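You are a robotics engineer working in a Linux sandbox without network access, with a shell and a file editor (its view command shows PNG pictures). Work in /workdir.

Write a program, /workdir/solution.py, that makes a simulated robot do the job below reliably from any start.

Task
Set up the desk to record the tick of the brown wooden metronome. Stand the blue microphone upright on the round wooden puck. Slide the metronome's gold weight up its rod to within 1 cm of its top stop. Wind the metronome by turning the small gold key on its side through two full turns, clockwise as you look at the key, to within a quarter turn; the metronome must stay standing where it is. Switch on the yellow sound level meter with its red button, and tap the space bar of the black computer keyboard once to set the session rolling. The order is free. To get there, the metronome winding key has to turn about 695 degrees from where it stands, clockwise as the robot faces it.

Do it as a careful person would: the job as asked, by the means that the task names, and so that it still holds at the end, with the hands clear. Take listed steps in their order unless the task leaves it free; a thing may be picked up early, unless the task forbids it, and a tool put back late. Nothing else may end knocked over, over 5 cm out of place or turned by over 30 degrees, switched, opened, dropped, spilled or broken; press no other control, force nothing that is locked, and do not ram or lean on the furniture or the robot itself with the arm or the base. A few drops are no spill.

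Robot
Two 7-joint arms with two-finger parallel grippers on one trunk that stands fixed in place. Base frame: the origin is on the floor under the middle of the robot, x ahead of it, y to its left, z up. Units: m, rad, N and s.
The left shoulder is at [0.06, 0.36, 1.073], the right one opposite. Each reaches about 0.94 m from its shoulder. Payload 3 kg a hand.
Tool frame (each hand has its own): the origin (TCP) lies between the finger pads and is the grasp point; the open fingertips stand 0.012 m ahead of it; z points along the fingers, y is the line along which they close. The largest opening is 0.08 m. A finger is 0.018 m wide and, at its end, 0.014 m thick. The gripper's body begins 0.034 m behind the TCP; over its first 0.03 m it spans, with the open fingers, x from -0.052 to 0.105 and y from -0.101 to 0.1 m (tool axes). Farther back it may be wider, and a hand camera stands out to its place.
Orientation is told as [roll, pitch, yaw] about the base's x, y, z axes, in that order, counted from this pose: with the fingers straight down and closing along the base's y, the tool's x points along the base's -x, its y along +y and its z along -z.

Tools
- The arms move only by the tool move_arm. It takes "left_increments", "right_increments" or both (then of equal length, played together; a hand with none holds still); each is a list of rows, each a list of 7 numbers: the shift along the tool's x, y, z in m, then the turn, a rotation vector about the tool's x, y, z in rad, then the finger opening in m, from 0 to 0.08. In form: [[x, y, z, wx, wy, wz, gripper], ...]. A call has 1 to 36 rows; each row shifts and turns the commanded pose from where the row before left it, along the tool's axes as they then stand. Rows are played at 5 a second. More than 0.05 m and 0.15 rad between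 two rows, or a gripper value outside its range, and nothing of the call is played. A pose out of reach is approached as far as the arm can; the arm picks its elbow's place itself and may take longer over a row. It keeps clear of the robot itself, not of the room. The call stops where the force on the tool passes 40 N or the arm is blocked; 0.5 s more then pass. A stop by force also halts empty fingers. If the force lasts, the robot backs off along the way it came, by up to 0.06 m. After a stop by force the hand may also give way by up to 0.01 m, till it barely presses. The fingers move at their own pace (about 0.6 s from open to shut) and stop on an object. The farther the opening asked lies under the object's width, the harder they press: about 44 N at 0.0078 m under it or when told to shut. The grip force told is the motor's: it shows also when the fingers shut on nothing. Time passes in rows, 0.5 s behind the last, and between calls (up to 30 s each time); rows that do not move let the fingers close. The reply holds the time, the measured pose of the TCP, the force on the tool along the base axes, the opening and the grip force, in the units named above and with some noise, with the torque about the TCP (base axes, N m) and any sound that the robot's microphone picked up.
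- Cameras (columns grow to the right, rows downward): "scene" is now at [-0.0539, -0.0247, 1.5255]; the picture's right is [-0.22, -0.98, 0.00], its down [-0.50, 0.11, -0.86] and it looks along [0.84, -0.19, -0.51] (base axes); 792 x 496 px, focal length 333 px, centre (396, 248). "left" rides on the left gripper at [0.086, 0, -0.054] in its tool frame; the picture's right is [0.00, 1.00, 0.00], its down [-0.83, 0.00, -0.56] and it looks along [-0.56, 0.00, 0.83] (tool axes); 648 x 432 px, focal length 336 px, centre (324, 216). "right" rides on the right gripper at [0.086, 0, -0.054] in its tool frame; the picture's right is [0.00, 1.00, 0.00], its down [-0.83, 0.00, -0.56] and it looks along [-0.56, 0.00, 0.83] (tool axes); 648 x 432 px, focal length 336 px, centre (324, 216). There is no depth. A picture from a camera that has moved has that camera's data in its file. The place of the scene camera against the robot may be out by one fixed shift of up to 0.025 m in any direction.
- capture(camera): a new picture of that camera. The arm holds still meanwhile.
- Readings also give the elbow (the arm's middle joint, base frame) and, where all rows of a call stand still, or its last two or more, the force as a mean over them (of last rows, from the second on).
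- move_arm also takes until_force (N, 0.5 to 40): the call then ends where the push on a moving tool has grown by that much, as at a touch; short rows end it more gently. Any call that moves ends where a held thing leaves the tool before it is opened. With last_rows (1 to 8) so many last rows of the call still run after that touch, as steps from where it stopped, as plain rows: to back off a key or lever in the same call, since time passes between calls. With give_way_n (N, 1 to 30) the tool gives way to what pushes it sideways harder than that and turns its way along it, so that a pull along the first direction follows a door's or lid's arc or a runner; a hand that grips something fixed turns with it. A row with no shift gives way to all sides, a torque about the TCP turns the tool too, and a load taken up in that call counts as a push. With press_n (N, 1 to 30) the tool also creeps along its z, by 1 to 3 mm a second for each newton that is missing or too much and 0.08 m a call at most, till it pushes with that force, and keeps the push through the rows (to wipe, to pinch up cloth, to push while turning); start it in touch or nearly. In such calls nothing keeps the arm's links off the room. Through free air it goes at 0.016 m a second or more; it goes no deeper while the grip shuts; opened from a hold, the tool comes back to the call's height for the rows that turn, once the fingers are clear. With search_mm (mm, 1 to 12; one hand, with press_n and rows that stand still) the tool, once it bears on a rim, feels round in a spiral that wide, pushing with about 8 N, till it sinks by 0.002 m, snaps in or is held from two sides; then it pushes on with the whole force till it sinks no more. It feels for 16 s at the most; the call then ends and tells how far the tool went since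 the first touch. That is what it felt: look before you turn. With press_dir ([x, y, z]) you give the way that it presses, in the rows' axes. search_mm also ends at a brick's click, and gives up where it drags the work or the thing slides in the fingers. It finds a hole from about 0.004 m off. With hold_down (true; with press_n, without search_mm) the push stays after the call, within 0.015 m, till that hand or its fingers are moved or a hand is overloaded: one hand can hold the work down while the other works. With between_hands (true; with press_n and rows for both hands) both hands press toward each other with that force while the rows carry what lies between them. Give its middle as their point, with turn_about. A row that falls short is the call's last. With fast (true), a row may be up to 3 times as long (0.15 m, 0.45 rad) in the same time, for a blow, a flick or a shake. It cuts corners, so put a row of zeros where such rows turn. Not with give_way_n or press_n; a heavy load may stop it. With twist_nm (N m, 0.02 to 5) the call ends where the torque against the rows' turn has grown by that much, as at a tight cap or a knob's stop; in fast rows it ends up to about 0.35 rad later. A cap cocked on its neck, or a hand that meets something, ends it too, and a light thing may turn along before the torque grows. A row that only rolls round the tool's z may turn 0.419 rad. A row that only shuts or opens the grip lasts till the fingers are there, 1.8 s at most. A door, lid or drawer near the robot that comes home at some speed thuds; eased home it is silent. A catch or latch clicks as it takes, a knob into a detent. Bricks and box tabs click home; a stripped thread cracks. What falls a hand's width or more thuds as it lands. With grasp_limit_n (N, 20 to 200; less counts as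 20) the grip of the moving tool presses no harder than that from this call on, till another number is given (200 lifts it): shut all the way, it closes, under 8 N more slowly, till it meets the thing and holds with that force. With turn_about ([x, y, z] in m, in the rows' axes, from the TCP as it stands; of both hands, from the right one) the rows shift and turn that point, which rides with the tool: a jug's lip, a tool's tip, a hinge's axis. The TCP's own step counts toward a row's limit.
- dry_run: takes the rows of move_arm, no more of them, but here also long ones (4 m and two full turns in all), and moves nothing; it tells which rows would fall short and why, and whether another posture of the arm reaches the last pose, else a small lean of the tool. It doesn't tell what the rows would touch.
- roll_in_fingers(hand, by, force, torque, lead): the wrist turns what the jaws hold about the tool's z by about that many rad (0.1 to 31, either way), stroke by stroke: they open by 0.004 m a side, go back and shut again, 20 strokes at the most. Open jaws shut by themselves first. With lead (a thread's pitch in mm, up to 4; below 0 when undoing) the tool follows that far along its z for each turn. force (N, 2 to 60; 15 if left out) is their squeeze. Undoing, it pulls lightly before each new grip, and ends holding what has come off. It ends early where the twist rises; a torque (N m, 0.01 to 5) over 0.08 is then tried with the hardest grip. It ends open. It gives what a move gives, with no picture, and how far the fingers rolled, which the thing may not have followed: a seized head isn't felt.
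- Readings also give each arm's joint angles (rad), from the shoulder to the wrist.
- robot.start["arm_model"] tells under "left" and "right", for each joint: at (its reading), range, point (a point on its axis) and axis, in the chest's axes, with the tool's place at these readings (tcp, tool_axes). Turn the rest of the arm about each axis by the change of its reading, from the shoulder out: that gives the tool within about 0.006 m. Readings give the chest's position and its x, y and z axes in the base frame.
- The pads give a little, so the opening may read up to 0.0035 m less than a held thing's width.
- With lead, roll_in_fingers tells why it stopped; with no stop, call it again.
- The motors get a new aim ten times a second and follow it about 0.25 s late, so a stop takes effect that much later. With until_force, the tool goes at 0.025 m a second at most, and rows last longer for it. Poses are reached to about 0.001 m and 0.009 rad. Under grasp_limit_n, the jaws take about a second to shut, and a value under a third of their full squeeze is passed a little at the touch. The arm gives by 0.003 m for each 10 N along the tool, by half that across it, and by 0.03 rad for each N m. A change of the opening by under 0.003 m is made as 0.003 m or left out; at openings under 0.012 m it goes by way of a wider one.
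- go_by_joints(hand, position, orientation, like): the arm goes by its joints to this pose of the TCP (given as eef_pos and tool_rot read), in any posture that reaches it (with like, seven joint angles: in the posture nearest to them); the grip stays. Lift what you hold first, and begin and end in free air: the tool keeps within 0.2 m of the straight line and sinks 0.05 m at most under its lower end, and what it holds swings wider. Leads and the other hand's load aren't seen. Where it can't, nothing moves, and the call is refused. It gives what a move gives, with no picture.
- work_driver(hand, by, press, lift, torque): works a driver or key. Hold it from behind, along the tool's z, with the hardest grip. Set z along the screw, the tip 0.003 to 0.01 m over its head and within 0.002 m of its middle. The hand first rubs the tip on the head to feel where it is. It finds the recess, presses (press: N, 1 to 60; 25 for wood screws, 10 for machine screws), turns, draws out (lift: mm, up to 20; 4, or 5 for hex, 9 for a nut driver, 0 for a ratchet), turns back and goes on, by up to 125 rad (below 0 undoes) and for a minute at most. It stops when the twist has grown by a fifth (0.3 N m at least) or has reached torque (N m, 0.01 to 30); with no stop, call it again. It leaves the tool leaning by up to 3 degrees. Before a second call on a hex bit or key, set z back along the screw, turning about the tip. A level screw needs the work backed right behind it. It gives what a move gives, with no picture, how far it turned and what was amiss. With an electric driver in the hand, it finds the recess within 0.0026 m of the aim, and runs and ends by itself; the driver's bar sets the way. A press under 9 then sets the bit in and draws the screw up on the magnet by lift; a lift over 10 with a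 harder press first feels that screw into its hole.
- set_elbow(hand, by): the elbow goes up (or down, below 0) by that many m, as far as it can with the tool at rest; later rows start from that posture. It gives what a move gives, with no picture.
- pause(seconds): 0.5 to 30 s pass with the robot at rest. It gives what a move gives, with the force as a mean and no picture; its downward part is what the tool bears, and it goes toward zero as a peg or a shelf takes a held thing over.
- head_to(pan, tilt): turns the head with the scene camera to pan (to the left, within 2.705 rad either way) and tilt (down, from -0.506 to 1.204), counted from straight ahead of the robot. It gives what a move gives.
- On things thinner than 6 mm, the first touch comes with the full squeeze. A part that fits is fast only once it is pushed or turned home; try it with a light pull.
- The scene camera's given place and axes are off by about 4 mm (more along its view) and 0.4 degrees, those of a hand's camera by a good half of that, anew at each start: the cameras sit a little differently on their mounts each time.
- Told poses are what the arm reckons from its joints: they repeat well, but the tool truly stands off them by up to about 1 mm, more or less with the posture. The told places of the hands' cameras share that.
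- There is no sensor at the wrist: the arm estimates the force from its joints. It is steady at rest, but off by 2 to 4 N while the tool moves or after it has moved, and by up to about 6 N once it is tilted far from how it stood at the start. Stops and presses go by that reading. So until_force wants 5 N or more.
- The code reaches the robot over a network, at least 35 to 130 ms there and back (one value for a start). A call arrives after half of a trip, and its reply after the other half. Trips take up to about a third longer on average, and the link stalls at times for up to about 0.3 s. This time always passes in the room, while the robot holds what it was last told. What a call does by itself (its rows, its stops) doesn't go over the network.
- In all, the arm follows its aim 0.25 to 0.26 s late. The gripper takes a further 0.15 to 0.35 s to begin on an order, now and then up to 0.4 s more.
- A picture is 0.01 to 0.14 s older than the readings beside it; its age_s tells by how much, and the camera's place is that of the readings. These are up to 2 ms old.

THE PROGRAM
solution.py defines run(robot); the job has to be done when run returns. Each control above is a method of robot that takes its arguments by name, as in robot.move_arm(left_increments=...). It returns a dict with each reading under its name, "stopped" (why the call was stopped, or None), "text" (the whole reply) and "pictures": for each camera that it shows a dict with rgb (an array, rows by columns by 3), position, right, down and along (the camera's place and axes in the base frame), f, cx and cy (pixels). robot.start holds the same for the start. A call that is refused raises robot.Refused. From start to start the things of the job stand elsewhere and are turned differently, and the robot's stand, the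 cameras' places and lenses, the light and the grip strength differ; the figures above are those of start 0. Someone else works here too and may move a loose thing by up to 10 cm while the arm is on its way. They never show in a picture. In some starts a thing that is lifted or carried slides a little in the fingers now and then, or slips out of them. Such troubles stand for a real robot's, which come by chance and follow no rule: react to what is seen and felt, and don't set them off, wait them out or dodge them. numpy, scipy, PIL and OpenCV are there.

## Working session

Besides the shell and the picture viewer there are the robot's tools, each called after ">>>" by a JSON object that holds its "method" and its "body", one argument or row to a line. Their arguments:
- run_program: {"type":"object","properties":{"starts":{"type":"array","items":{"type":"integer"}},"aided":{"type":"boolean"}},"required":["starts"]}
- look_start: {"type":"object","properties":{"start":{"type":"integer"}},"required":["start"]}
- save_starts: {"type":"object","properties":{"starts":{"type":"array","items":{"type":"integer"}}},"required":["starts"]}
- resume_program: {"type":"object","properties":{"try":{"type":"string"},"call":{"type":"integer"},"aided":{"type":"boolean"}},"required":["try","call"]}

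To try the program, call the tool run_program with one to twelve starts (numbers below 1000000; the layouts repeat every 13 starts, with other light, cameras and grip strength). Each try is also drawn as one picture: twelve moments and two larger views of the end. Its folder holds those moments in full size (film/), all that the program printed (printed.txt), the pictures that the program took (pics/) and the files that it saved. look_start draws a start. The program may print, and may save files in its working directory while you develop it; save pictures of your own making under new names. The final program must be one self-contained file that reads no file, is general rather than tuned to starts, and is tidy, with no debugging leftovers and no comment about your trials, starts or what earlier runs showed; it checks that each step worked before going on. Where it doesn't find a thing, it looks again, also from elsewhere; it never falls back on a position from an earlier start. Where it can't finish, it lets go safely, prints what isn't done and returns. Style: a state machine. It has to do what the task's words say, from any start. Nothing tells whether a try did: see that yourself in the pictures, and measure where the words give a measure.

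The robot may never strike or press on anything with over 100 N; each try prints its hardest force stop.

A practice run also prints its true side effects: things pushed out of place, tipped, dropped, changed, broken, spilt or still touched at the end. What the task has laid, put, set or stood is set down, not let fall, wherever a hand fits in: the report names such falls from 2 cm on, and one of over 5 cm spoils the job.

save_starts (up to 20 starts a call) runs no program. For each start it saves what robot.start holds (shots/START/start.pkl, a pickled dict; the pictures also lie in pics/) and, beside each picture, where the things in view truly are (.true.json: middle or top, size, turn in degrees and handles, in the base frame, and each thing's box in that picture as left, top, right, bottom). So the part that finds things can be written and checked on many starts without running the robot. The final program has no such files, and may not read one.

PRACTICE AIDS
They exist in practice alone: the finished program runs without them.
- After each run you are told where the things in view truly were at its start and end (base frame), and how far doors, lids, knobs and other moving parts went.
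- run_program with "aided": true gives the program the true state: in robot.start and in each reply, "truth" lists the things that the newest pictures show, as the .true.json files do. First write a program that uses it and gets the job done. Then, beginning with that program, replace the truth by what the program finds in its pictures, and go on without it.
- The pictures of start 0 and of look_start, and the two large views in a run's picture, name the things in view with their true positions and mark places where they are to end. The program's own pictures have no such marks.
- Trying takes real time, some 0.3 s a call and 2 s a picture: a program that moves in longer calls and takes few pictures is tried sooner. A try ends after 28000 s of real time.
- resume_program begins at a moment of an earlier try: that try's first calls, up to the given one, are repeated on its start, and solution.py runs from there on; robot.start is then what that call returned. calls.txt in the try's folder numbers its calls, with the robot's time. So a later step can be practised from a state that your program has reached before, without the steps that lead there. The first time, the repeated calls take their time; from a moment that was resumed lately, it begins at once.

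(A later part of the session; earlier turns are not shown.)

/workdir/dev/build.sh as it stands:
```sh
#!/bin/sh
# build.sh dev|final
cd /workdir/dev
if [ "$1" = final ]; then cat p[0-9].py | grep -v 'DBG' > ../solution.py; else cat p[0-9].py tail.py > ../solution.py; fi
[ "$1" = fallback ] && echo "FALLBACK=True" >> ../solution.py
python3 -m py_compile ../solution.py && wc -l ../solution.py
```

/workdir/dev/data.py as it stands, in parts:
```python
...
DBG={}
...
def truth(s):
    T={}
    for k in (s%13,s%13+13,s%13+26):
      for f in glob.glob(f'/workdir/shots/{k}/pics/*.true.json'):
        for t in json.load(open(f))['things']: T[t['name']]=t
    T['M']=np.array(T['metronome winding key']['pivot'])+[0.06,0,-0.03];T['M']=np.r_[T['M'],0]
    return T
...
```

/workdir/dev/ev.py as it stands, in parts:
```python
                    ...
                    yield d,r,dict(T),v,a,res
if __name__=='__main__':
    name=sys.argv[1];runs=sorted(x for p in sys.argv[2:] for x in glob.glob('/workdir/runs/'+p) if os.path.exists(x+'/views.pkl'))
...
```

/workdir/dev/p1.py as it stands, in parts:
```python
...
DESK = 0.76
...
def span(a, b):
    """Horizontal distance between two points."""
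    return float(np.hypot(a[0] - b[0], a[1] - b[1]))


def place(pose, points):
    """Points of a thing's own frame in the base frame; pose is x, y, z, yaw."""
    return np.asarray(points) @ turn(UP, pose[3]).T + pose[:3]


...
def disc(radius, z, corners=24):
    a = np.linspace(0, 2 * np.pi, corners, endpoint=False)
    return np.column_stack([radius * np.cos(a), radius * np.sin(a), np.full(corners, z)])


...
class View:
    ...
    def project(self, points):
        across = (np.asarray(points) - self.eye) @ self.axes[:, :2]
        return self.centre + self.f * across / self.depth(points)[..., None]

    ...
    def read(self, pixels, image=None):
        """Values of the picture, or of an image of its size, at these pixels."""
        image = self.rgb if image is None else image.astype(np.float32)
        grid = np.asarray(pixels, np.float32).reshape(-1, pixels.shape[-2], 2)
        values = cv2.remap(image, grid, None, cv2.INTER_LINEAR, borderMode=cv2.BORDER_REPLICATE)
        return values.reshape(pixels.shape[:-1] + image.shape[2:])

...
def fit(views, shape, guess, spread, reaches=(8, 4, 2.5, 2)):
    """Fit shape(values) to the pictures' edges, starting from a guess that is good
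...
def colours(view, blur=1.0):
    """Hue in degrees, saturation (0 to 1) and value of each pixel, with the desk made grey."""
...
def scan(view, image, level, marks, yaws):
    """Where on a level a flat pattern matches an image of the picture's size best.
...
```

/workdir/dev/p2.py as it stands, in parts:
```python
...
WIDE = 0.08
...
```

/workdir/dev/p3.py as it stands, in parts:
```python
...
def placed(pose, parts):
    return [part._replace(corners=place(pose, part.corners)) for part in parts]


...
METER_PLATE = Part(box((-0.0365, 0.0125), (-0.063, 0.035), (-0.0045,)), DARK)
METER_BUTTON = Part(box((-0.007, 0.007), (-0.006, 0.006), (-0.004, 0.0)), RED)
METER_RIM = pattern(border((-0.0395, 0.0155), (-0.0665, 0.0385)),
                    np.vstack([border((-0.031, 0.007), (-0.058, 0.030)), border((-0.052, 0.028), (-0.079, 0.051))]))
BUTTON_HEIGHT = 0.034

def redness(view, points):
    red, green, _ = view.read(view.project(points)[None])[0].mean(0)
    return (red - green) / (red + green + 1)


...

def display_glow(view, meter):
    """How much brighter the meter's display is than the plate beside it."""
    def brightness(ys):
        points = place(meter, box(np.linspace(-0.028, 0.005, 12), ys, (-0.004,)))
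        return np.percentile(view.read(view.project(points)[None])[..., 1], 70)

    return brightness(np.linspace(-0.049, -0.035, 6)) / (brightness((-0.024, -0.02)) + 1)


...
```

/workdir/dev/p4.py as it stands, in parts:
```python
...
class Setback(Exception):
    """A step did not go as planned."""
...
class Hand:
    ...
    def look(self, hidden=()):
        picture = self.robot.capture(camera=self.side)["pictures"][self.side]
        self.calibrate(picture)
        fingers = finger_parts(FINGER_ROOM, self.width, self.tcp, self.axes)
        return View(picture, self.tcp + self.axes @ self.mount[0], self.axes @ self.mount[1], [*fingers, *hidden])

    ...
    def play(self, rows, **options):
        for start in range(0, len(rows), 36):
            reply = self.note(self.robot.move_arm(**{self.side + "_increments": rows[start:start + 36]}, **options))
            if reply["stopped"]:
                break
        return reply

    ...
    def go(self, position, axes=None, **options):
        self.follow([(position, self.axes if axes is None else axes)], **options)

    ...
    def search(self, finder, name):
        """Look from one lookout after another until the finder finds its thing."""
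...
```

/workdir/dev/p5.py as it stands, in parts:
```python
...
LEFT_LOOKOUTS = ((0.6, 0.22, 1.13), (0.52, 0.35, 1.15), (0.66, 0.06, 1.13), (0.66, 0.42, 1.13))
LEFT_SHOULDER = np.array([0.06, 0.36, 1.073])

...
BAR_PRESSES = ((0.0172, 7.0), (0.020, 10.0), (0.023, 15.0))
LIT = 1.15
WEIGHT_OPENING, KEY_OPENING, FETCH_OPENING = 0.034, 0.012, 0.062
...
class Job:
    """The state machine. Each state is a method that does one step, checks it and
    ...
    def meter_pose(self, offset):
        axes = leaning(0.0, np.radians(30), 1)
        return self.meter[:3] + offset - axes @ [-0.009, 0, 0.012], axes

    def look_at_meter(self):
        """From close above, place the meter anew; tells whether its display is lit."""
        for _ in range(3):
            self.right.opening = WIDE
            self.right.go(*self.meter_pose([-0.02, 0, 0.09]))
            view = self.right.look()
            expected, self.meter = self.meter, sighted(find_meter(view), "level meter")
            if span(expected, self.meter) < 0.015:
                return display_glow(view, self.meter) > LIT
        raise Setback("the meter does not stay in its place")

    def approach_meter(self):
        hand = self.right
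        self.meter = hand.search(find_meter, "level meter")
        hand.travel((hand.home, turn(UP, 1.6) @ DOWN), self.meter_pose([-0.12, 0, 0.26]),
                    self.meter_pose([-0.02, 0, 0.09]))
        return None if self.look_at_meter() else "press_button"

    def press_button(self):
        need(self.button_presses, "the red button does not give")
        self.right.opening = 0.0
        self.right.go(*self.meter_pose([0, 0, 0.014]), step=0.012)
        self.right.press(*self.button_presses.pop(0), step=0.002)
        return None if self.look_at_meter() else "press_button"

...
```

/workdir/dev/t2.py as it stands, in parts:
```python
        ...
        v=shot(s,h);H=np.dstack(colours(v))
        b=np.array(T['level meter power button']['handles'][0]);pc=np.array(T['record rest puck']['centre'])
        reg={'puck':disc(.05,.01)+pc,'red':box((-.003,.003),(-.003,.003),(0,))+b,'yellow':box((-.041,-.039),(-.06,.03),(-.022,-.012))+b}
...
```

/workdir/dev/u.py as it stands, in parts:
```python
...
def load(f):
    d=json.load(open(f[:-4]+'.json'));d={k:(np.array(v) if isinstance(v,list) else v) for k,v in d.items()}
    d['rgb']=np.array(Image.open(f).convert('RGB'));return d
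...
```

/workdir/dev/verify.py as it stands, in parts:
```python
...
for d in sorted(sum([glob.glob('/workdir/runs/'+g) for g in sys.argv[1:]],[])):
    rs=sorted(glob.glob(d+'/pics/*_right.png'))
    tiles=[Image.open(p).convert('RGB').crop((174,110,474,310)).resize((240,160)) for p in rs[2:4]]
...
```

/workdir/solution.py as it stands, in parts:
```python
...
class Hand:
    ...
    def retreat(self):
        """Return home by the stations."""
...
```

```bash
cd /workdir/dev && cat > light.py <<'EOF'
import glob,re,numpy as np,cv2
from PIL import Image
S={}
for f in glob.glob('/workdir/runs/*/pics/000_right.png')+glob.glob('/workdir/shots/*/pics/000_right.png'):
    s=int(re.search(r'(?:start|shots/)(\d+)/',f).group(1));ran='runs' in f
    if s in S: S[s][-1]|=ran;continue
    row=[]
    for h in('right','left'):
        try: a=np.array(Image.open(f.replace('right',h)).convert('RGB')).astype(np.float32)
        except Exception: row=None;break
        fing=a[400:428,60:130].reshape(-1,3);mid=a[80:300].reshape(-1,3);dull=mid[(mid.min(1)>.55*mid.max(1))&(mid.max(1)<200)&(mid.max(1)>15)]
        c=np.median(dull/dull.mean(1,keepdims=True),0);g=a.mean(2)
        row+=[np.median(mid.mean(1)),100*(mid.min(1)>245).mean(),c[0]/c[2],np.median(np.abs(g-cv2.blur(g,(3,3))))*10]
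    if row: S[s]=row+[ran]
A=np.array([[s]+r for s,r in S.items()],float);print(len(A))
for k,n in enumerate(['R med','R clip','R cast','R grain','L med','L clip','L cast','L grain'],1):
    o=A[np.argsort(A[:,k])];f=lambda r:f"{int(r[0])}{'*' if r[-1] else ''}:{r[k]:.{2 if 'cast' in n else 0}f}"
    print(n,' '.join(map(f,o[:5])) if 'clip' not in n and 'grain' not in n else '','| med',round(np.median(o[:,k]),2),'|',' '.join(map(f,o[-6:])))
EOF
python3 light.py
```

```text
86
R med 1301*:41 2017:45 2016:45 51*:46 1*:47 | med 64.83 | 2007:100 2010:103 10*:105 216*:107 2019:109 1306*:129
R clip  | med 0.07 | 20:1 32*:1 2007:1 21:2 10*:3 1306*:5
R cast 111*:1.09 215*:1.11 32*:1.11 2015:1.11 49*:1.14 | med 1.3 | 106*:1.47 2*:1.48 11*:1.51 25:1.53 7*:1.58 1307*:1.63
R grain  | med 12.22 | 105*:20 106*:20 1301*:21 16:22 14:23 1302*:25
L med 29:35 42*:39 219*:42 1305*:44 1301*:45 | med 66.17 | 213*:93 49*:95 20:96 218*:98 19:98 111*:99
L clip  | med 0.23 | 21:4 20:5 19:5 218*:5 49*:6 111*:7
L cast 111*:1.12 215*:1.14 22:1.15 0*:1.15 2015:1.15 | med 1.29 | 1*:1.43 2*:1.44 1306*:1.45 2012:1.46 11*:1.46 1307*:1.55
L grain  | med 13.33 | 30:19 218*:19 2009:20 27:20 29:21 14:21
```

```bash
cd /workdir && sed -n '92,135p' runs/028_start1305/calls.txt | sed 's/move_arm/m/;s/capture/C/' | tr '\n' ';'; python3 - <<'EOF'
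import glob,numpy as np
from PIL import Image,ImageDraw
rs=sorted(glob.glob('/workdir/runs/028_start1305/pics/*_left.png'))[4:20]
M=Image.new('RGB',(1296,864))
for k,p in enumerate(rs):
    im=Image.open(p).convert('RGB').resize((324,216));ImageDraw.Draw(im).text((2,2),p[-12:-9],fill=(255,255,0));M.paste(im,(k%4*324,k//4*216))
M.save('/workdir/v/m1305.png')
EOF
```

```text
92 191.2 s C;93 195.3 s m;94 195.4 s C;95 198.4 s m;96 199.9 s m;97 201.3 s m;98 203.4 s m;99 205.4 s m;100 207.9 s m;101 210.5 s m;102 211.9 s m;103 212.1 s C;104 213.5 s C;105 213.7 s C;106 218.8 s m;107 218.9 s C;108 222.0 s m;109 222.1 s C;110 226.6 s m;111 226.7 s C;112 230.1 s m;113 232.3 s m;114 232.4 s C;115 234.6 s m;116 236.5 s m;117 238.5 s m;118 240.8 s m;119 243.4 s m;120 246.1 s m;121 246.2 s C;122 247.6 s C;123 247.8 s C;124 252.2 s m;125 252.4 s C;126 255.4 s m;127 255.6 s C;128 260.0 s m;129 260.1 s C;130 263.7 s m;131 265.4 s m;132 265.5 s C;133 267.5 s m;134 267.7 s C;135 268.1 s C;
```

View /workdir/v/m1305.png

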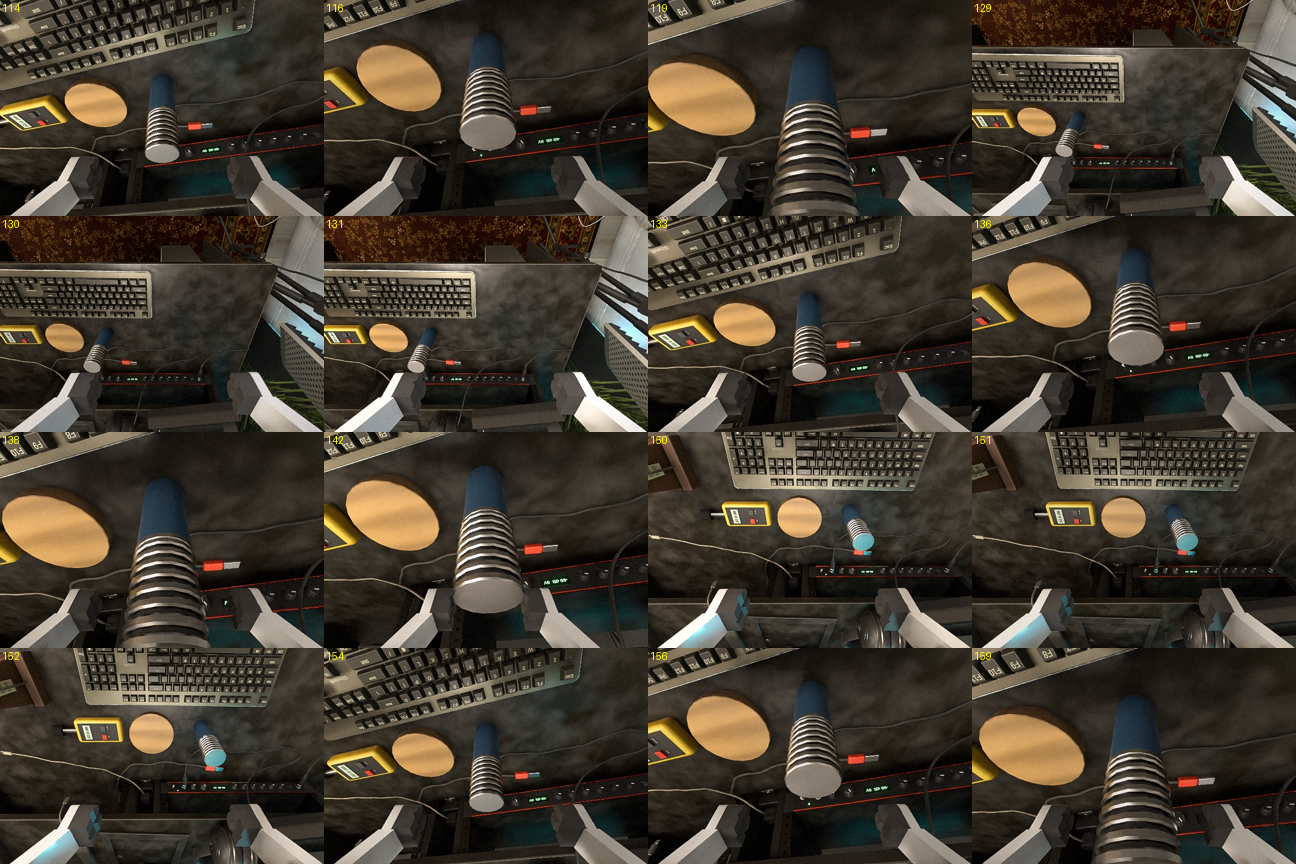

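```bash
cd /workdir/dev && python3 - <<'EOF'
s=open('p3.py').read()
old=s[s.index("def redness(view, points):"):s.index("def display_glow(view, meter):")]
new='''def button_redness(view, meter):
    """How much redder the power button is than the one beside it. Glare that fills
    the red channel turns the button white, so that counts as red too."""
    def redness(x):
        red, green, _ = view.read(view.project(place(meter, disc(0.003, 0) + x * X))[None])[0].mean(0)
        return (red - green) / (red + green + 1) + 0.1 * (red > 247)

    return redness(0.0) - redness(-0.024)


def find_meter(view):
    hue, saturation, value = colours(view, 0.7)
    yellow = (hue > 35) & (hue < 70) & (saturation > 0.35) & (value > 70)
    rim = yellow | (view.rgb[..., :2].min(2) > 200)
    pose, score = scan(view, rim, DESK + BUTTON_HEIGHT - 0.005, METER_RIM, np.radians(np.arange(0, 180, 4)))
    DBG.update(score=score)
    if score < 0.4:
        return None
    pose[2] = DESK + BUTTON_HEIGHT
    opposite = np.append(place(pose, (-0.024, -0.028, 0)), pose[3] + np.pi)
    pose = max(pose, opposite, key=lambda p: button_redness(view, p) + 0.3 * abs(np.log(display_glow(view, p))))

    def shape(values):
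        return placed(values, (METER_PLATE, METER_BUTTON))

    pose, share = fit([view], shape, pose, (0.003, 0.003, 0.001, 0.05), (5, 3, 2))
    DBG.update(share=share, red=button_redness(view, pose), glow=display_glow(view, pose))
    return pose if share > 0.5 and button_redness(view, pose) > 0.04 else None


'''
s=s.replace(old,new)
s=s.replace("return np.percentile(view.read(view.project(points)[None])[..., 1], 70)\n","return np.percentile(view.read(view.project(points)[None])[..., 1], 70) + 1\n").replace("/ (brightness((-0.024, -0.02)) + 1)","/ brightness((-0.024, -0.02))")
open('p3.py','w').write(s)
s=open('p5.py').read()
old=s[s.index("    def look_at_meter(self):"):s.index("    def approach_meter(self):")]
new='''    def look_at_meter(self):
        """From close above, place the meter anew; tells whether its display is lit."""
        self.right.opening = WIDE
        for offset in METER_LOOKOUTS:
            self.right.go(*self.meter_pose(offset))
            view = self.right.look()
            expected, found = self.meter, find_meter(view)
            if found is not None:
                self.meter = found
                if span(expected, found) < 0.015:
                    return display_glow(view, found) > LIT
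        raise Setback("the meter is not to be seen in its place")

'''
s=s.replace(old,new)
s=s.replace("LEFT_SHOULDER = np","METER_LOOKOUTS = ((-0.02, 0, 0.09), (-0.09, 0, 0.10), (-0.02, 0.06, 0.13), (-0.08, 0.06, 0.13))\nLEFT_SHOULDER = np",1)
s=s.replace("self.meter_pose([-0.02, 0, 0.09]))\n        return None","self.meter_pose(METER_LOOKOUTS[0]))\n        return None")
s=s.replace("LIT = 1.15","LIT = 0.97")
open('p5.py','w').write(s)
EOF
cat > t31.py <<'EOF'
from data import *
import re
from multiprocessing import Pool
def job(a):
    d,k,target=a;s=int(re.search(r'start(\d+)',d).group(1));T=truth(s)['level meter power button']['handles'][0]
    f=sorted(glob.glob(d+'/pics/*_right.png'))[k]
    v=view(f,s);med=np.median(u.load(d+'/pics/000_right.png')['rgb'][80:300].mean(2))
    if target: v.rgb=np.clip(v.rgb*target/med,0,255).astype(np.float32)
    DBG.clear();p=find_meter(v)
    return s,k,target,None if p is None else span(p,T)*1e3,dict(DBG)
if __name__=='__main__':
    ds=[d for g in('020_*','023_*','024_*','028_*') for d in sorted(glob.glob('/workdir/runs/'+g))]
    for d in ds: view(d+'/pics/000_right.png',int(re.search(r'start(\d+)',d).group(1)))
    R=Pool(os.cpu_count()).map(job,[(d,k,t) for d in ds for k in((1,2,3) if '1306' not in d else range(1,8)) for t in(0,34,130)])
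    for t in(0,34,130):
      for k in(1,2,3):
        r=[x for x in R if x[2]==t and x[1]==k and(x[0]!=1306 or k<3)];ok=[x for x in r if x[3] is not None]
        rng=lambda n:np.round([min(x[4][n] for x in ok),max(x[4][n] for x in ok)],2)
        print(t,k,len(ok),'/',len(r),'err',round(max(x[3] for x in ok),1),*[(n,rng(n).tolist()) for n in('score','share','red','glow')])
        for x in r:
            if x[3] is None or x[3]>6: print('    ',x[0],x[3],{n:round(float(y),2) for n,y in x[4].items()})
    print([(x[1],x[3] and round(x[3],1)) for x in R if x[0]==1306 and x[2]==0])
EOF
nproc; OMP_NUM_THREADS=1 python3 t31.py
```

```text
2
0 1 26 / 27 err 5.5 ('score', [0.59, 0.76]) ('share', [0.67, 1.0]) ('red', [0.14, 0.47]) ('glow', [0.5400000214576721, 1.0099999904632568])
     216 None {'score': 0.61, 'share': 0.58, 'red': -0.0, 'glow': 1.4}
0 2 27 / 27 err 3.0 ('score', [0.6, 0.95]) ('share', [0.6, 0.99]) ('red', [0.07, 0.33]) ('glow', [0.6100000143051147, 0.6800000071525574])
0 3 26 / 26 err 2.7 ('score', [0.83, 0.95]) ('share', [0.9, 0.99]) ('red', [0.09, 0.38]) ('glow', [1.7599999904632568, 2.509999990463257])
34 1 15 / 27 err 9.5 ('score', [0.42, 0.75]) ('share', [0.56, 0.94]) ('red', [0.24, 0.43]) ('glow', [0.5400000214576721, 1.0099999904632568])
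     105 9.46442528312678 {'score': 0.52, 'share': 0.59, 'red': 0.28, 'glow': 0.59}
     106 6.070374798287023 {'score': 0.46, 'share': 0.63, 'red': 0.28, 'glow': 0.78}
     108 None {'score': 0.47, 'share': 0.17, 'red': 0.02, 'glow': 1.23}
     109 None {'score': 0.24}
     111 None {'score': 0.44, 'share': 0.01, 'red': 0.01, 'glow': 1.17}
     115 8.216455948932492 {'score': 0.43, 'share': 0.63, 'red': 0.25, 'glow': 0.89}
     208 None {'score': 0.45, 'share': 0.3, 'red': 0.01, 'glow': 1.23}
     216 None {'score': 0.11}
     218 None {'score': 0.26}
     220 None {'score': 0.35}
     210 6.25756616667905 {'score': 0.42, 'share': 0.64, 'red': 0.24, 'glow': 0.55}
     213 None {'score': 0.33}
     215 None {'score': 0.39}
     219 6.356591724239036 {'score': 0.52, 'share': 0.93, 'red': 0.35, 'glow': 0.56}
     1301 9.008540464083055 {'score': 0.6, 'share': 0.56, 'red': 0.36, 'glow': 0.85}
     1302 None {'score': 0.37}
     1306 None {'score': 0.0}
     1307 None {'score': 0.44, 'share': 0.29, 'red': 0.01, 'glow': 1.25}
34 2 23 / 27 err 3.0 ('score', [0.43, 0.93]) ('share', [0.9, 0.99]) ('red', [0.12, 0.32]) ('glow', [0.6100000143051147, 0.6800000071525574])
     109 None {'score': 0.37}
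     216 None {'score': 0.08}
     213 None {'score': 0.35}
     1306 None {'score': 0.0}
34 3 25 / 26 err 2.7 ('score', [0.42, 0.9]) ('share', [0.9, 0.99]) ('red', [0.12, 0.32]) ('glow', [1.809999942779541, 2.5])
     216 None {'score': 0.15}
130 1 14 / 27 err 9.2 ('score', [0.58, 0.75]) ('share', [0.59, 0.98]) ('red', [0.05, 0.23]) ('glow', [0.5299999713897705, 1.0099999904632568])
     105 9.232481835063087 {'score': 0.6, 'share': 0.62, 'red': 0.14, 'glow': 0.59}
     106 None {'score': 0.46, 'share': 0.35, 'red': 0.1, 'glow': 0.86}
     108 None {'score': 0.45, 'share': 0.48, 'red': -0.02, 'glow': 4.59}
     111 None {'score': 0.59, 'share': 0.71, 'red': 0.01, 'glow': 0.62}
     115 None {'score': 0.73, 'share': 0.67, 'red': 0.03, 'glow': 0.88}
     208 None {'score': 0.47, 'share': 0.51, 'red': 0.03, 'glow': 0.93}
     214 None {'score': 0.58, 'share': 0.9, 'red': 0.03, 'glow': 0.6}
     220 None {'score': 0.59, 'share': 0.94, 'red': 0.02, 'glow': 0.82}
     212 None {'score': 0.53, 'share': 0.9, 'red': 0.02, 'glow': 0.87}
     219 None {'score': 0.44, 'share': 0.89, 'red': 0.02, 'glow': 0.55}
     1301 None {'score': 0.49, 'share': 0.42, 'red': 0.03, 'glow': 1.0}
     1302 None {'score': 0.45, 'share': 0.51, 'red': -0.03, 'glow': 1.0}
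     1304 None {'score': 0.63, 'share': 0.65, 'red': 0.02, 'glow': 0.96}
     1307 None {'score': 0.64, 'share': 0.71, 'red': 0.04, 'glow': 0.61}
130 2 11 / 27 err 2.8 ('score', [0.58, 0.79]) ('share', [0.6, 0.96]) ('red', [0.07, 0.12]) ('glow', [0.6100000143051147, 0.6600000262260437])
     105 None {'score': 0.47, 'share': 0.57, 'red': 0.0, 'glow': 0.64}
     106 None {'score': 0.48, 'share': 0.64, 'red': -0.02, 'glow': 0.61}
     108 None {'score': 0.54, 'share': 0.88, 'red': -0.02, 'glow': 0.65}
     109 None {'score': 0.65, 'share': 0.93, 'red': 0.04, 'glow': 0.66}
     115 None {'score': 0.52, 'share': 0.73, 'red': 0.0, 'glow': 0.66}
     208 None {'score': 0.41, 'share': 0.54, 'red': 0.0, 'glow': 0.66}
     209 None {'score': 0.56, 'share': 0.58, 'red': -0.01, 'glow': 0.65}
     211 None {'score': 0.56, 'share': 0.8, 'red': -0.01, 'glow': 0.65}
     214 None {'score': 0.52, 'share': 0.76, 'red': -0.01, 'glow': 0.63}
     220 None {'score': 0.61, 'share': 0.93, 'red': -0.02, 'glow': 0.68}
     212 None {'score': 0.55, 'share': 0.85, 'red': -0.02, 'glow': 0.62}
     219 None {'score': 0.55, 'share': 0.84, 'red': -0.01, 'glow': 0.67}
     1301 None {'score': 0.36}
     1302 None {'score': 0.38}
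     1304 None {'score': 0.56, 'share': 0.82, 'red': -0.0, 'glow': 0.64}
     1307 None {'score': 0.54, 'share': 0.69, 'red': -0.01, 'glow': 0.68}
130 3 14 / 26 err 2.5 ('score', [0.55, 0.8]) ('share', [0.6, 0.96]) ('red', [0.07, 0.11]) ('glow', [1.2000000476837158, 1.4700000286102295])
     106 None {'score': 0.36}
     108 None {'score': 0.44, 'share': 0.68, 'red': 0.01, 'glow': 1.02}
     115 None {'score': 0.53, 'share': 0.71, 'red': 0.0, 'glow': 1.11}
     208 None {'score': 0.46, 'share': 0.56, 'red': -0.0, 'glow': 1.06}
     209 None {'score': 0.49, 'share': 0.58, 'red': -0.01, 'glow': 1.08}
     211 None {'score': 0.48, 'share': 0.65, 'red': -0.0, 'glow': 1.09}
     214 None {'score': 0.49, 'share': 0.62, 'red': 0.01, 'glow': 1.08}
     212 None {'score': 0.49, 'share': 0.66, 'red': 0.0, 'glow': 1.06}
     219 None {'score': 0.49, 'share': 0.71, 'red': 0.0, 'glow': 1.13}
     1301 None {'score': 0.32}
     1302 None {'score': 0.45, 'share': 0.63, 'red': 0.01, 'glow': 1.02}
     1307 None {'score': 0.57, 'share': 0.65, 'red': 0.0, 'glow': 1.14}
[(1, 2.4), (2, 2.8), (3, None), (4, 2.2), (5, None), (6, 1.6), (7, None)]
```

```bash
cd /workdir/dev && python3 - <<'EOF'
s=open('p3.py').read()
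s=s.replace('''def find_meter(view):
    hue,''','''def find_meter(view, expected=None):
    """The meter is known by its rim, and by its red button unless it is where it was expected."""
    def familiar(pose):
        return expected is not None and span(pose, expected) < 0.012

    def likeness(pose):
        return button_redness(view, pose) + 0.3 * abs(np.log(display_glow(view, pose))) + 0.05 * familiar(pose)

    hue,''')
s=s.replace('''    pose = max(pose, opposite, key=lambda p: button_redness(view, p) + 0.3 * abs(np.log(display_glow(view, p))))

    def shape(values):
        return placed(values, (METER_PLATE, METER_BUTTON))

    pose, share = fit([view], shape, pose, (0.003, 0.003, 0.001, 0.05), (5, 3, 2))
''','''    pose, share = fit([view], lambda values: placed(values, (METER_PLATE, METER_BUTTON)),
                      max(pose, opposite, key=likeness), (0.003, 0.003, 0.001, 0.05), (5, 3, 2))
''')
s=s.replace("return pose if share > 0.5 and button_redness(view, pose) > 0.04 else None","return pose if share > 0.5 and (familiar(pose) or button_redness(view, pose) > 0.04) else None")
open('p3.py','w').write(s)
s=open('p5.py').read()
s=s.replace("self.meter, find_meter(view)\n","self.meter, find_meter(view, self.meter)\n")
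open('p5.py','w').write(s)
EOF
cat > meterlooks.py <<'EOF'

def run(robot):
    _L[0]=open('log.txt','w')
    job=Job(robot);hand=job.right
    job.approach_meter()
    for k in range(2):
        for off in METER_LOOKOUTS:
            hand.opening=WIDE;hand.go(*job.meter_pose(off));v=hand.look();p=find_meter(v,job.meter)
            print(k,off,None if p is None else (p-job.meter).round(4),{n:round(float(x),2) for n,x in DBG.items()})
        if not k: print(job.press_button())
    hand.retreat()
EOF
./build.sh dev && cat meterlooks.py >> ../solution.py
```

```text
1334 ../solution.py
```

>>> {"method": "run_program", "body": {
  "starts": [1306,1301],
  "aided": true
}}

```text
start 1306: the program ran to its end; ended at 51 s after 29 calls; force stops 0; side effects: none; picture: runs/030_start1306/film.png
truly, at the start (base frame, m): ribbon microphone middle [0.781, 0.218, 0.835], turned -123.0 degrees; record rest puck middle [0.77, 0.08, 0.77], turned -90.0 degrees; metronome weight middle [0.65, -0.23, 0.902], slid to 0.04 (shut 0.0, open 0.075); metronome winding key middle [0.579, -0.28, 0.79], turned to 25.0 degrees (shut 0.0, open 360.0); level meter power button middle [0.782, -0.09, 0.791], slid to -0.0 (shut 0.0, open 0.003); space bar middle [0.588, 0.18, 0.784], slid to -0.0 (shut 0.0, open 0.004); v key middle [0.607, 0.201, 0.784], slid to -0.0 (shut 0.0, open 0.004); b key middle [0.606, 0.182, 0.784], slid to -0.0 (shut 0.0, open 0.004); g key middle [0.625, 0.192, 0.784], slid to -0.0 (shut 0.0, open 0.004); f key middle [0.626, 0.21, 0.784], slid to -0.0 (shut 0.0, open 0.004); h key middle [0.625, 0.173, 0.784], slid to -0.0 (shut 0.0, open 0.004); c key middle [0.607, 0.22, 0.784], slid to -0.0 (shut 0.0, open 0.004); n key middle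 [0.606, 0.164, 0.784], slid to -0.0 (shut 0.0, open 0.004); t key middle [0.644, 0.196, 0.784], slid to -0.0 (shut 0.0, open 0.004); y key middle [0.644, 0.177, 0.784], slid to -0.0 (shut 0.0, open 0.004); d key middle [0.626, 0.229, 0.784], slid to -0.0 (shut 0.0, open 0.004)
truly, at the end (base frame, m): ribbon microphone middle [0.781, 0.218, 0.835], turned -123.0 degrees; record rest puck middle [0.77, 0.08, 0.77], turned -90.0 degrees; metronome weight middle [0.65, -0.23, 0.902], slid to 0.04 (shut 0.0, open 0.075); metronome winding key middle [0.579, -0.28, 0.79], turned to 25.0 degrees (shut 0.0, open 360.0); level meter power button middle [0.782, -0.09, 0.791], slid to -0.0 (shut 0.0, open 0.003); space bar middle [0.588, 0.18, 0.784], slid to -0.0 (shut 0.0, open 0.004); v key middle [0.607, 0.201, 0.784], slid to -0.0 (shut 0.0, open 0.004); b key middle [0.606, 0.182, 0.784], slid to -0.0 (shut 0.0, open 0.004); g key middle [0.625, 0.192, 0.784], slid to -0.0 (shut 0.0, open 0.004); f key middle [0.626, 0.21, 0.784], slid to -0.0 (shut 0.0, open 0.004); c key middle [0.607, 0.22, 0.784], slid to -0.0 (shut 0.0, open 0.004); h key middle [0.625, 0.173, 0.784], slid to -0.0 (shut 0.0, open 0.004); n key middle [0.606, 0.164, 0.784], slid to -0.0 (shut 0.0, open 0.004); t key middle [0.644, 0.196, 0.784], slid to -0.0 (shut 0.0, open 0.004); y key middle [0.644, 0.177, 0.784], slid to -0.0 (shut 0.0, open 0.004); d key middle [0.626, 0.229, 0.784], slid to -0.0 (shut 0.0, open 0.004)
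truly, parts that move: metronome weight slides from 0 (shut) to 75 (open) mm: 40 at the start, 40 to 40 on the way, 40 at the end; metronome winding key turns from 0 (shut) to 360 (open) degrees: 25 at the start, 25 to 25 on the way, 25 at the end; level meter power button slides from 0 (shut) to 3 (open) mm: -0 at the start, -0 to -0 on the way, -0 at the end; space bar slides from 0 (shut) to 4 (open) mm: -0 at the start, -0 to -0 on the way, -0 at the end; v key slides from 0 (shut) to 4 (open) mm: -0 at the start, -0 to -0 on the way, -0 at the end; b key slides from 0 (shut) to 4 (open) mm: -0 at the start, -0 to -0 on the way, -0 at the end; g key slides from 0 (shut) to 4 (open) mm: -0 at the start, -0 to -0 on the way, -0 at the end; f key slides from 0 (shut) to 4 (open) mm: -0 at the start, -0 to -0 on the way, -0 at the end
0 (-0.02, 0, 0.09) [ 0.     -0.0004 -0.0002 -0.0064] {'share': 0.6, 'red': 0.07, 'glow': 0.66}
0 (-0.09, 0, 0.1) None {'share': 0.38, 'red': 0.12, 'glow': 0.9}
0 (-0.02, 0.06, 0.13) [-0.0008  0.0005  0.0004 -0.0051] {'share': 0.69, 'red': 0.07, 'glow': 0.49}
0 (-0.08, 0.06, 0.13) [-0.0019  0.0009  0.0004 -0.0036] {'share': 0.65, 'red': -0.01, 'glow': 0.49}
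None
1 (-0.02, 0, 0.09) [ 0.0001  0.0002 -0.     -0.0008] {'share': 0.92, 'red': 0.07, 'glow': 1.27}
1 (-0.09, 0, 0.1) None {'score': 0.36}
1 (-0.02, 0.06, 0.13) [0.0007 0.0013 0.0008 0.0084] {'share': 0.59, 'red': 0.07, 'glow': 1.12}
1 (-0.08, 0.06, 0.13) [-0.0012  0.0009  0.0005  0.0042] {'share': 0.96, 'red': -0.01, 'glow': 1.3}

start 1301: the program ran to its end; ended at 48 s after 29 calls; force stops 0; side effects: none; picture: runs/030_start1301/film.png
truly, at the start (base frame, m): ribbon microphone middle [0.896, 0.307, 0.835], turned 137.0 degrees; record rest puck middle [0.898, 0.084, 0.77], turned 72.0 degrees; metronome weight middle [0.75, -0.23, 0.902], slid to 0.04 (shut 0.0, open 0.075); metronome winding key middle [0.679, -0.28, 0.79], turned to 25.0 degrees (shut 0.0, open 360.0); level meter power button middle [0.882, -0.09, 0.791], slid to -0.0 (shut 0.0, open 0.003); space bar middle [0.688, 0.18, 0.784], slid to -0.0 (shut 0.0, open 0.004); pop filter middle [0.619, 0.753, 1.114], turned to 0.0 degrees (shut 0.0, open 50.0); vocal microphone middle [0.701, 0.775, 1.1], turned -90.0 degrees; left shield wing middle [0.591, 0.956, 1.044], turned to 0.0 degrees (shut 0.0, open 45.0); metronome rod middle [0.75, -0.23, 0.877], turned to 0.0 degrees (shut 0.0, open 22.0); piano volume knob middle [0.348, 0.851, 0.741], turned to 135.0 degrees (shut 0.0, open 270.0); metronome middle [0.75, -0.269, 0.86], turned 180.0 degrees; c eight piano key middle [0.317, 0.842, 0.724], slid to -0.0 (shut 0.0, open 0.01)
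truly, at the end (base frame, m): ribbon microphone middle [0.896, 0.307, 0.835], turned 137.0 degrees; record rest puck middle [0.898, 0.084, 0.77], turned 72.0 degrees; metronome weight middle [0.75, -0.23, 0.902], slid to 0.04 (shut 0.0, open 0.075); metronome winding key middle [0.679, -0.28, 0.79], turned to 25.0 degrees (shut 0.0, open 360.0); level meter power button middle [0.882, -0.09, 0.791], slid to -0.0 (shut 0.0, open 0.003); space bar middle [0.688, 0.18, 0.784], slid to -0.0 (shut 0.0, open 0.004); pop filter middle [0.619, 0.753, 1.114], turned to 0.0 degrees (shut 0.0, open 50.0); vocal microphone middle [0.701, 0.775, 1.1], turned -90.0 degrees; metronome rod middle [0.75, -0.23, 0.877], turned to 0.0 degrees (shut 0.0, open 22.0); metronome middle [0.75, -0.269, 0.86], turned 180.0 degrees; left shield wing middle [0.591, 0.956, 1.044], turned to 0.0 degrees (shut 0.0, open 45.0); piano volume knob middle [0.348, 0.851, 0.741], turned to 135.0 degrees (shut 0.0, open 270.0); keypad enter key middle [0.693, -0.102, 0.784], slid to -0.0 (shut 0.0, open 0.004); keypad period key middle [0.684, -0.084, 0.784], slid to -0.0 (shut 0.0, open 0.004); c eight piano key middle [0.317, 0.842, 0.724], slid to -0.0 (shut 0.0, open 0.01); keypad three key middle [0.703, -0.084, 0.784], slid to -0.0 (shut 0.0, open 0.004)
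truly, parts that move: metronome weight slides from 0 (shut) to 75 (open) mm: 40 at the start, 40 to 40 on the way, 40 at the end; metronome winding key turns from 0 (shut) to 360 (open) degrees: 25 at the start, 25 to 25 on the way, 25 at the end; level meter power button slides from 0 (shut) to 3 (open) mm: -0 at the start, -0 to -0 on the way, -0 at the end; space bar slides from 0 (shut) to 4 (open) mm: -0 at the start, -0 to -0 on the way, -0 at the end; pop filter turns from 0 (shut) to 50 (open) degrees: 0 at the start, 0 to 0 on the way, 0 at the end; left shield wing turns from 0 (shut) to 45 (open) degrees: 0 at the start, 0 to 0 on the way, 0 at the end; metronome rod turns from 0 (shut) to 22 (open) degrees: 0 at the start, 0 to 0 on the way, 0 at the end; piano volume knob turns from 0 (shut) to 270 (open) degrees: 135 at the start, 135 to 135 on the way, 135 at the end
0 (-0.02, 0, 0.09) [0.     0.0002 0.     0.0015] {'share': 0.96, 'red': 0.29, 'glow': 0.62}
0 (-0.09, 0, 0.1) [-0.0011  0.0004  0.0005  0.0017] {'share': 0.95, 'red': 0.26, 'glow': 0.75}
0 (-0.02, 0.06, 0.13) [-0.0001  0.0011  0.0001  0.0023] {'share': 0.99, 'red': 0.31, 'glow': 0.46}
0 (-0.08, 0.06, 0.13) [-0.0009  0.0007  0.0004 -0.0002] {'share': 0.99, 'red': 0.42, 'glow': 0.46}
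None
1 (-0.02, 0, 0.09) [-0.      0.0003  0.0001  0.0004] {'share': 0.92, 'red': 0.3, 'glow': 2.45}
1 (-0.09, 0, 0.1) [-0.0012  0.0004  0.0007  0.0011] {'share': 0.95, 'red': 0.26, 'glow': 2.29}
1 (-0.02, 0.06, 0.13) [-0.0001  0.0011  0.0003  0.0012] {'share': 0.98, 'red': 0.31, 'glow': 2.39}
1 (-0.08, 0.06, 0.13) [-0.0007  0.0014  0.0004  0.0039] {'share': 0.99, 'red': 0.4, 'glow': 2.42}
```

```bash
cd /workdir && python3 - <<'EOF'
import glob,numpy as np
from PIL import Image
rs=sorted(glob.glob('/workdir/runs/030_start1306/pics/*_right.png'))[-4:]
Image.fromarray(np.hstack([np.array(Image.open(p).convert('RGB').resize((324,216))) for p in rs])).save('/workdir/v/m1306.png')
EOF
```

```text
(no output)
```

View /workdir/v/m1306.png

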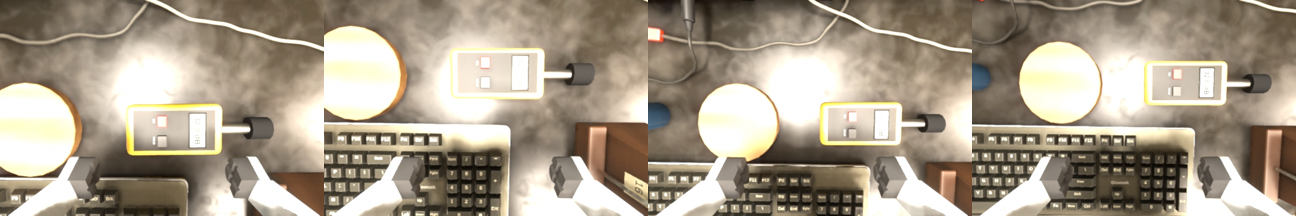

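```bash
cd /workdir/dev && sed -i 's/^METER_LOOKOUTS = .*/METER_LOOKOUTS = ((-0.02, 0, 0.09), (-0.02, 0.06, 0.13), (-0.08, 0.06, 0.13), (-0.01, 0.03, 0.12))/' p5.py && ./build.sh final && cp ../solution.py ../final_v4.py.txt
```

```text
1259 ../solution.py
```

>>> {"method": "save_starts", "body": {
  "starts": [2020,2021,2022,2023,2024,2025,2026,2027,2028,2029,2030,2031,2032,2033,2034,2035,2036,2037,2038,2039]
}}

```text
shots/2020: start.pkl, pics/000_scene.true.json, pics/000_right.true.json, pics/000_left.true.json
shots/2021: start.pkl, pics/000_scene.true.json, pics/000_right.true.json, pics/000_left.true.json
shots/2022: start.pkl, pics/000_scene.true.json, pics/000_right.true.json, pics/000_left.true.json
shots/2023: start.pkl, pics/000_scene.true.json, pics/000_right.true.json, pics/000_left.true.json
shots/2024: start.pkl, pics/000_scene.true.json, pics/000_right.true.json, pics/000_left.true.json
shots/2025: start.pkl, pics/000_scene.true.json, pics/000_right.true.json, pics/000_left.true.json
shots/2026: start.pkl, pics/000_scene.true.json, pics/000_right.true.json, pics/000_left.true.json
shots/2027: start.pkl, pics/000_scene.true.json, pics/000_right.true.json, pics/000_left.true.json
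shots/2028: start.pkl, pics/000_scene.true.json, pics/000_right.true.json, pics/000_left.true.json
shots/2029: start.pkl, pics/000_scene.true.json, pics/000_right.true.json, pics/000_left.true.json
shots/2030: start.pkl, pics/000_scene.true.json, pics/000_right.true.json, pics/000_left.true.json
shots/2031: start.pkl, pics/000_scene.true.json, pics/000_right.true.json, pics/000_left.true.json
shots/2032: start.pkl, pics/000_scene.true.json, pics/000_right.true.json, pics/000_left.true.json
shots/2033: start.pkl, pics/000_scene.true.json, pics/000_right.true.json, pics/000_left.true.json
shots/2034: start.pkl, pics/000_scene.true.json, pics/000_right.true.json, pics/000_left.true.json
shots/2035: start.pkl, pics/000_scene.true.json, pics/000_right.true.json, pics/000_left.true.json
shots/2036: start.pkl, pics/000_scene.true.json, pics/000_right.true.json, pics/000_left.true.json
shots/2037: start.pkl, pics/000_scene.true.json, pics/000_right.true.json, pics/000_left.true.json
shots/2038: start.pkl, pics/000_scene.true.json, pics/000_right.true.json, pics/000_left.true.json
shots/2039: start.pkl, pics/000_scene.true.json, pics/000_right.true.json, pics/000_left.true.json
```

>>> {"method": "save_starts", "body": {
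  "starts": [2040,2041,2042,2043,2044,2045,2046,2047,2048,2049,2050,2051,2052,2053,2054,2055,2056,2057,2058,2059]
}}

```text
shots/2040: start.pkl, pics/000_scene.true.json, pics/000_right.true.json, pics/000_left.true.json
shots/2041: start.pkl, pics/000_scene.true.json, pics/000_right.true.json, pics/000_left.true.json
shots/2042: start.pkl, pics/000_scene.true.json, pics/000_right.true.json, pics/000_left.true.json
shots/2043: start.pkl, pics/000_scene.true.json, pics/000_right.true.json, pics/000_left.true.json
shots/2044: start.pkl, pics/000_scene.true.json, pics/000_right.true.json, pics/000_left.true.json
shots/2045: start.pkl, pics/000_scene.true.json, pics/000_right.true.json, pics/000_left.true.json
shots/2046: start.pkl, pics/000_scene.true.json, pics/000_right.true.json, pics/000_left.true.json
shots/2047: start.pkl, pics/000_scene.true.json, pics/000_right.true.json, pics/000_left.true.json
shots/2048: start.pkl, pics/000_scene.true.json, pics/000_right.true.json, pics/000_left.true.json
shots/2049: start.pkl, pics/000_scene.true.json, pics/000_right.true.json, pics/000_left.true.json
shots/2050: start.pkl, pics/000_scene.true.json, pics/000_right.true.json, pics/000_left.true.json
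shots/2051: start.pkl, pics/000_scene.true.json, pics/000_right.true.json, pics/000_left.true.json
shots/2052: start.pkl, pics/000_scene.true.json, pics/000_right.true.json, pics/000_left.true.json
shots/2053: start.pkl, pics/000_scene.true.json, pics/000_right.true.json, pics/000_left.true.json
shots/2054: start.pkl, pics/000_scene.true.json, pics/000_right.true.json, pics/000_left.true.json
shots/2055: start.pkl, pics/000_scene.true.json, pics/000_right.true.json, pics/000_left.true.json
shots/2056: start.pkl, pics/000_scene.true.json, pics/000_right.true.json, pics/000_left.true.json
shots/2057: start.pkl, pics/000_scene.true.json, pics/000_right.true.json, pics/000_left.true.json
shots/2058: start.pkl, pics/000_scene.true.json, pics/000_right.true.json, pics/000_left.true.json
shots/2059: start.pkl, pics/000_scene.true.json, pics/000_right.true.json, pics/000_left.true.json
```

>>> {"method": "save_starts", "body": {
  "starts": [2060,2061,2062,2063,2064,2065,2066,2067,2068,2069,2070,2071,2072,2073,2074,2075,2076,2077,2078,2079]
}}

```text
shots/2060: start.pkl, pics/000_scene.true.json, pics/000_right.true.json, pics/000_left.true.json
shots/2061: start.pkl, pics/000_scene.true.json, pics/000_right.true.json, pics/000_left.true.json
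shots/2062: start.pkl, pics/000_scene.true.json, pics/000_right.true.json, pics/000_left.true.json
shots/2063: start.pkl, pics/000_scene.true.json, pics/000_right.true.json, pics/000_left.true.json
shots/2064: start.pkl, pics/000_scene.true.json, pics/000_right.true.json, pics/000_left.true.json
shots/2065: start.pkl, pics/000_scene.true.json, pics/000_right.true.json, pics/000_left.true.json
shots/2066: start.pkl, pics/000_scene.true.json, pics/000_right.true.json, pics/000_left.true.json
shots/2067: start.pkl, pics/000_scene.true.json, pics/000_right.true.json, pics/000_left.true.json
shots/2068: start.pkl, pics/000_scene.true.json, pics/000_right.true.json, pics/000_left.true.json
shots/2069: start.pkl, pics/000_scene.true.json, pics/000_right.true.json, pics/000_left.true.json
shots/2070: start.pkl, pics/000_scene.true.json, pics/000_right.true.json, pics/000_left.true.json
shots/2071: start.pkl, pics/000_scene.true.json, pics/000_right.true.json, pics/000_left.true.json
shots/2072: start.pkl, pics/000_scene.true.json, pics/000_right.true.json, pics/000_left.true.json
shots/2073: start.pkl, pics/000_scene.true.json, pics/000_right.true.json, pics/000_left.true.json
shots/2074: start.pkl, pics/000_scene.true.json, pics/000_right.true.json, pics/000_left.true.json
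shots/2075: start.pkl, pics/000_scene.true.json, pics/000_right.true.json, pics/000_left.true.json
shots/2076: start.pkl, pics/000_scene.true.json, pics/000_right.true.json, pics/000_left.true.json
shots/2077: start.pkl, pics/000_scene.true.json, pics/000_right.true.json, pics/000_left.true.json
shots/2078: start.pkl, pics/000_scene.true.json, pics/000_right.true.json, pics/000_left.true.json
shots/2079: start.pkl, pics/000_scene.true.json, pics/000_right.true.json, pics/000_left.true.json
```

>>> {"method": "save_starts", "body": {
  "starts": [2080,2081,2082,2083,2084,2085,2086,2087,2088,2089,2090,2091,2092,2093,2094,2095,2096,2097,2098,2099]
}}

```text
shots/2080: start.pkl, pics/000_scene.true.json, pics/000_right.true.json, pics/000_left.true.json
shots/2081: start.pkl, pics/000_scene.true.json, pics/000_right.true.json, pics/000_left.true.json
shots/2082: start.pkl, pics/000_scene.true.json, pics/000_right.true.json, pics/000_left.true.json
shots/2083: start.pkl, pics/000_scene.true.json, pics/000_right.true.json, pics/000_left.true.json
shots/2084: start.pkl, pics/000_scene.true.json, pics/000_right.true.json, pics/000_left.true.json
shots/2085: start.pkl, pics/000_scene.true.json, pics/000_right.true.json, pics/000_left.true.json
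shots/2086: start.pkl, pics/000_scene.true.json, pics/000_right.true.json, pics/000_left.true.json
shots/2087: start.pkl, pics/000_scene.true.json, pics/000_right.true.json, pics/000_left.true.json
shots/2088: start.pkl, pics/000_scene.true.json, pics/000_right.true.json, pics/000_left.true.json
shots/2089: start.pkl, pics/000_scene.true.json, pics/000_right.true.json, pics/000_left.true.json
shots/2090: start.pkl, pics/000_scene.true.json, pics/000_right.true.json, pics/000_left.true.json
shots/2091: start.pkl, pics/000_scene.true.json, pics/000_right.true.json, pics/000_left.true.json
shots/2092: start.pkl, pics/000_scene.true.json, pics/000_right.true.json, pics/000_left.true.json
shots/2093: start.pkl, pics/000_scene.true.json, pics/000_right.true.json, pics/000_left.true.json
shots/2094: start.pkl, pics/000_scene.true.json, pics/000_right.true.json, pics/000_left.true.json
shots/2095: start.pkl, pics/000_scene.true.json, pics/000_right.true.json, pics/000_left.true.json
shots/2096: start.pkl, pics/000_scene.true.json, pics/000_right.true.json, pics/000_left.true.json
shots/2097: start.pkl, pics/000_scene.true.json, pics/000_right.true.json, pics/000_left.true.json
shots/2098: start.pkl, pics/000_scene.true.json, pics/000_right.true.json, pics/000_left.true.json
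shots/2099: start.pkl, pics/000_scene.true.json, pics/000_right.true.json, pics/000_left.true.json
```

>>> {"method": "save_starts", "body": {
  "starts": [2100,2101,2102,2103,2104,2105,2106,2107,2108,2109,2110,2111,2112,2113,2114,2115,2116,2117,2118,2119]
}}

```text
shots/2100: start.pkl, pics/000_scene.true.json, pics/000_right.true.json, pics/000_left.true.json
shots/2101: start.pkl, pics/000_scene.true.json, pics/000_right.true.json, pics/000_left.true.json
shots/2102: start.pkl, pics/000_scene.true.json, pics/000_right.true.json, pics/000_left.true.json
shots/2103: start.pkl, pics/000_scene.true.json, pics/000_right.true.json, pics/000_left.true.json
shots/2104: start.pkl, pics/000_scene.true.json, pics/000_right.true.json, pics/000_left.true.json
shots/2105: start.pkl, pics/000_scene.true.json, pics/000_right.true.json, pics/000_left.true.json
shots/2106: start.pkl, pics/000_scene.true.json, pics/000_right.true.json, pics/000_left.true.json
shots/2107: start.pkl, pics/000_scene.true.json, pics/000_right.true.json, pics/000_left.true.json
shots/2108: start.pkl, pics/000_scene.true.json, pics/000_right.true.json, pics/000_left.true.json
shots/2109: start.pkl, pics/000_scene.true.json, pics/000_right.true.json, pics/000_left.true.json
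shots/2110: start.pkl, pics/000_scene.true.json, pics/000_right.true.json, pics/000_left.true.json
shots/2111: start.pkl, pics/000_scene.true.json, pics/000_right.true.json, pics/000_left.true.json
shots/2112: start.pkl, pics/000_scene.true.json, pics/000_right.true.json, pics/000_left.true.json
shots/2113: start.pkl, pics/000_scene.true.json, pics/000_right.true.json, pics/000_left.true.json
shots/2114: start.pkl, pics/000_scene.true.json, pics/000_right.true.json, pics/000_left.true.json
shots/2115: start.pkl, pics/000_scene.true.json, pics/000_right.true.json, pics/000_left.true.json
shots/2116: start.pkl, pics/000_scene.true.json, pics/000_right.true.json, pics/000_left.true.json
shots/2117: start.pkl, pics/000_scene.true.json, pics/000_right.true.json, pics/000_left.true.json
shots/2118: start.pkl, pics/000_scene.true.json, pics/000_right.true.json, pics/000_left.true.json
shots/2119: start.pkl, pics/000_scene.true.json, pics/000_right.true.json, pics/000_left.true.json
```

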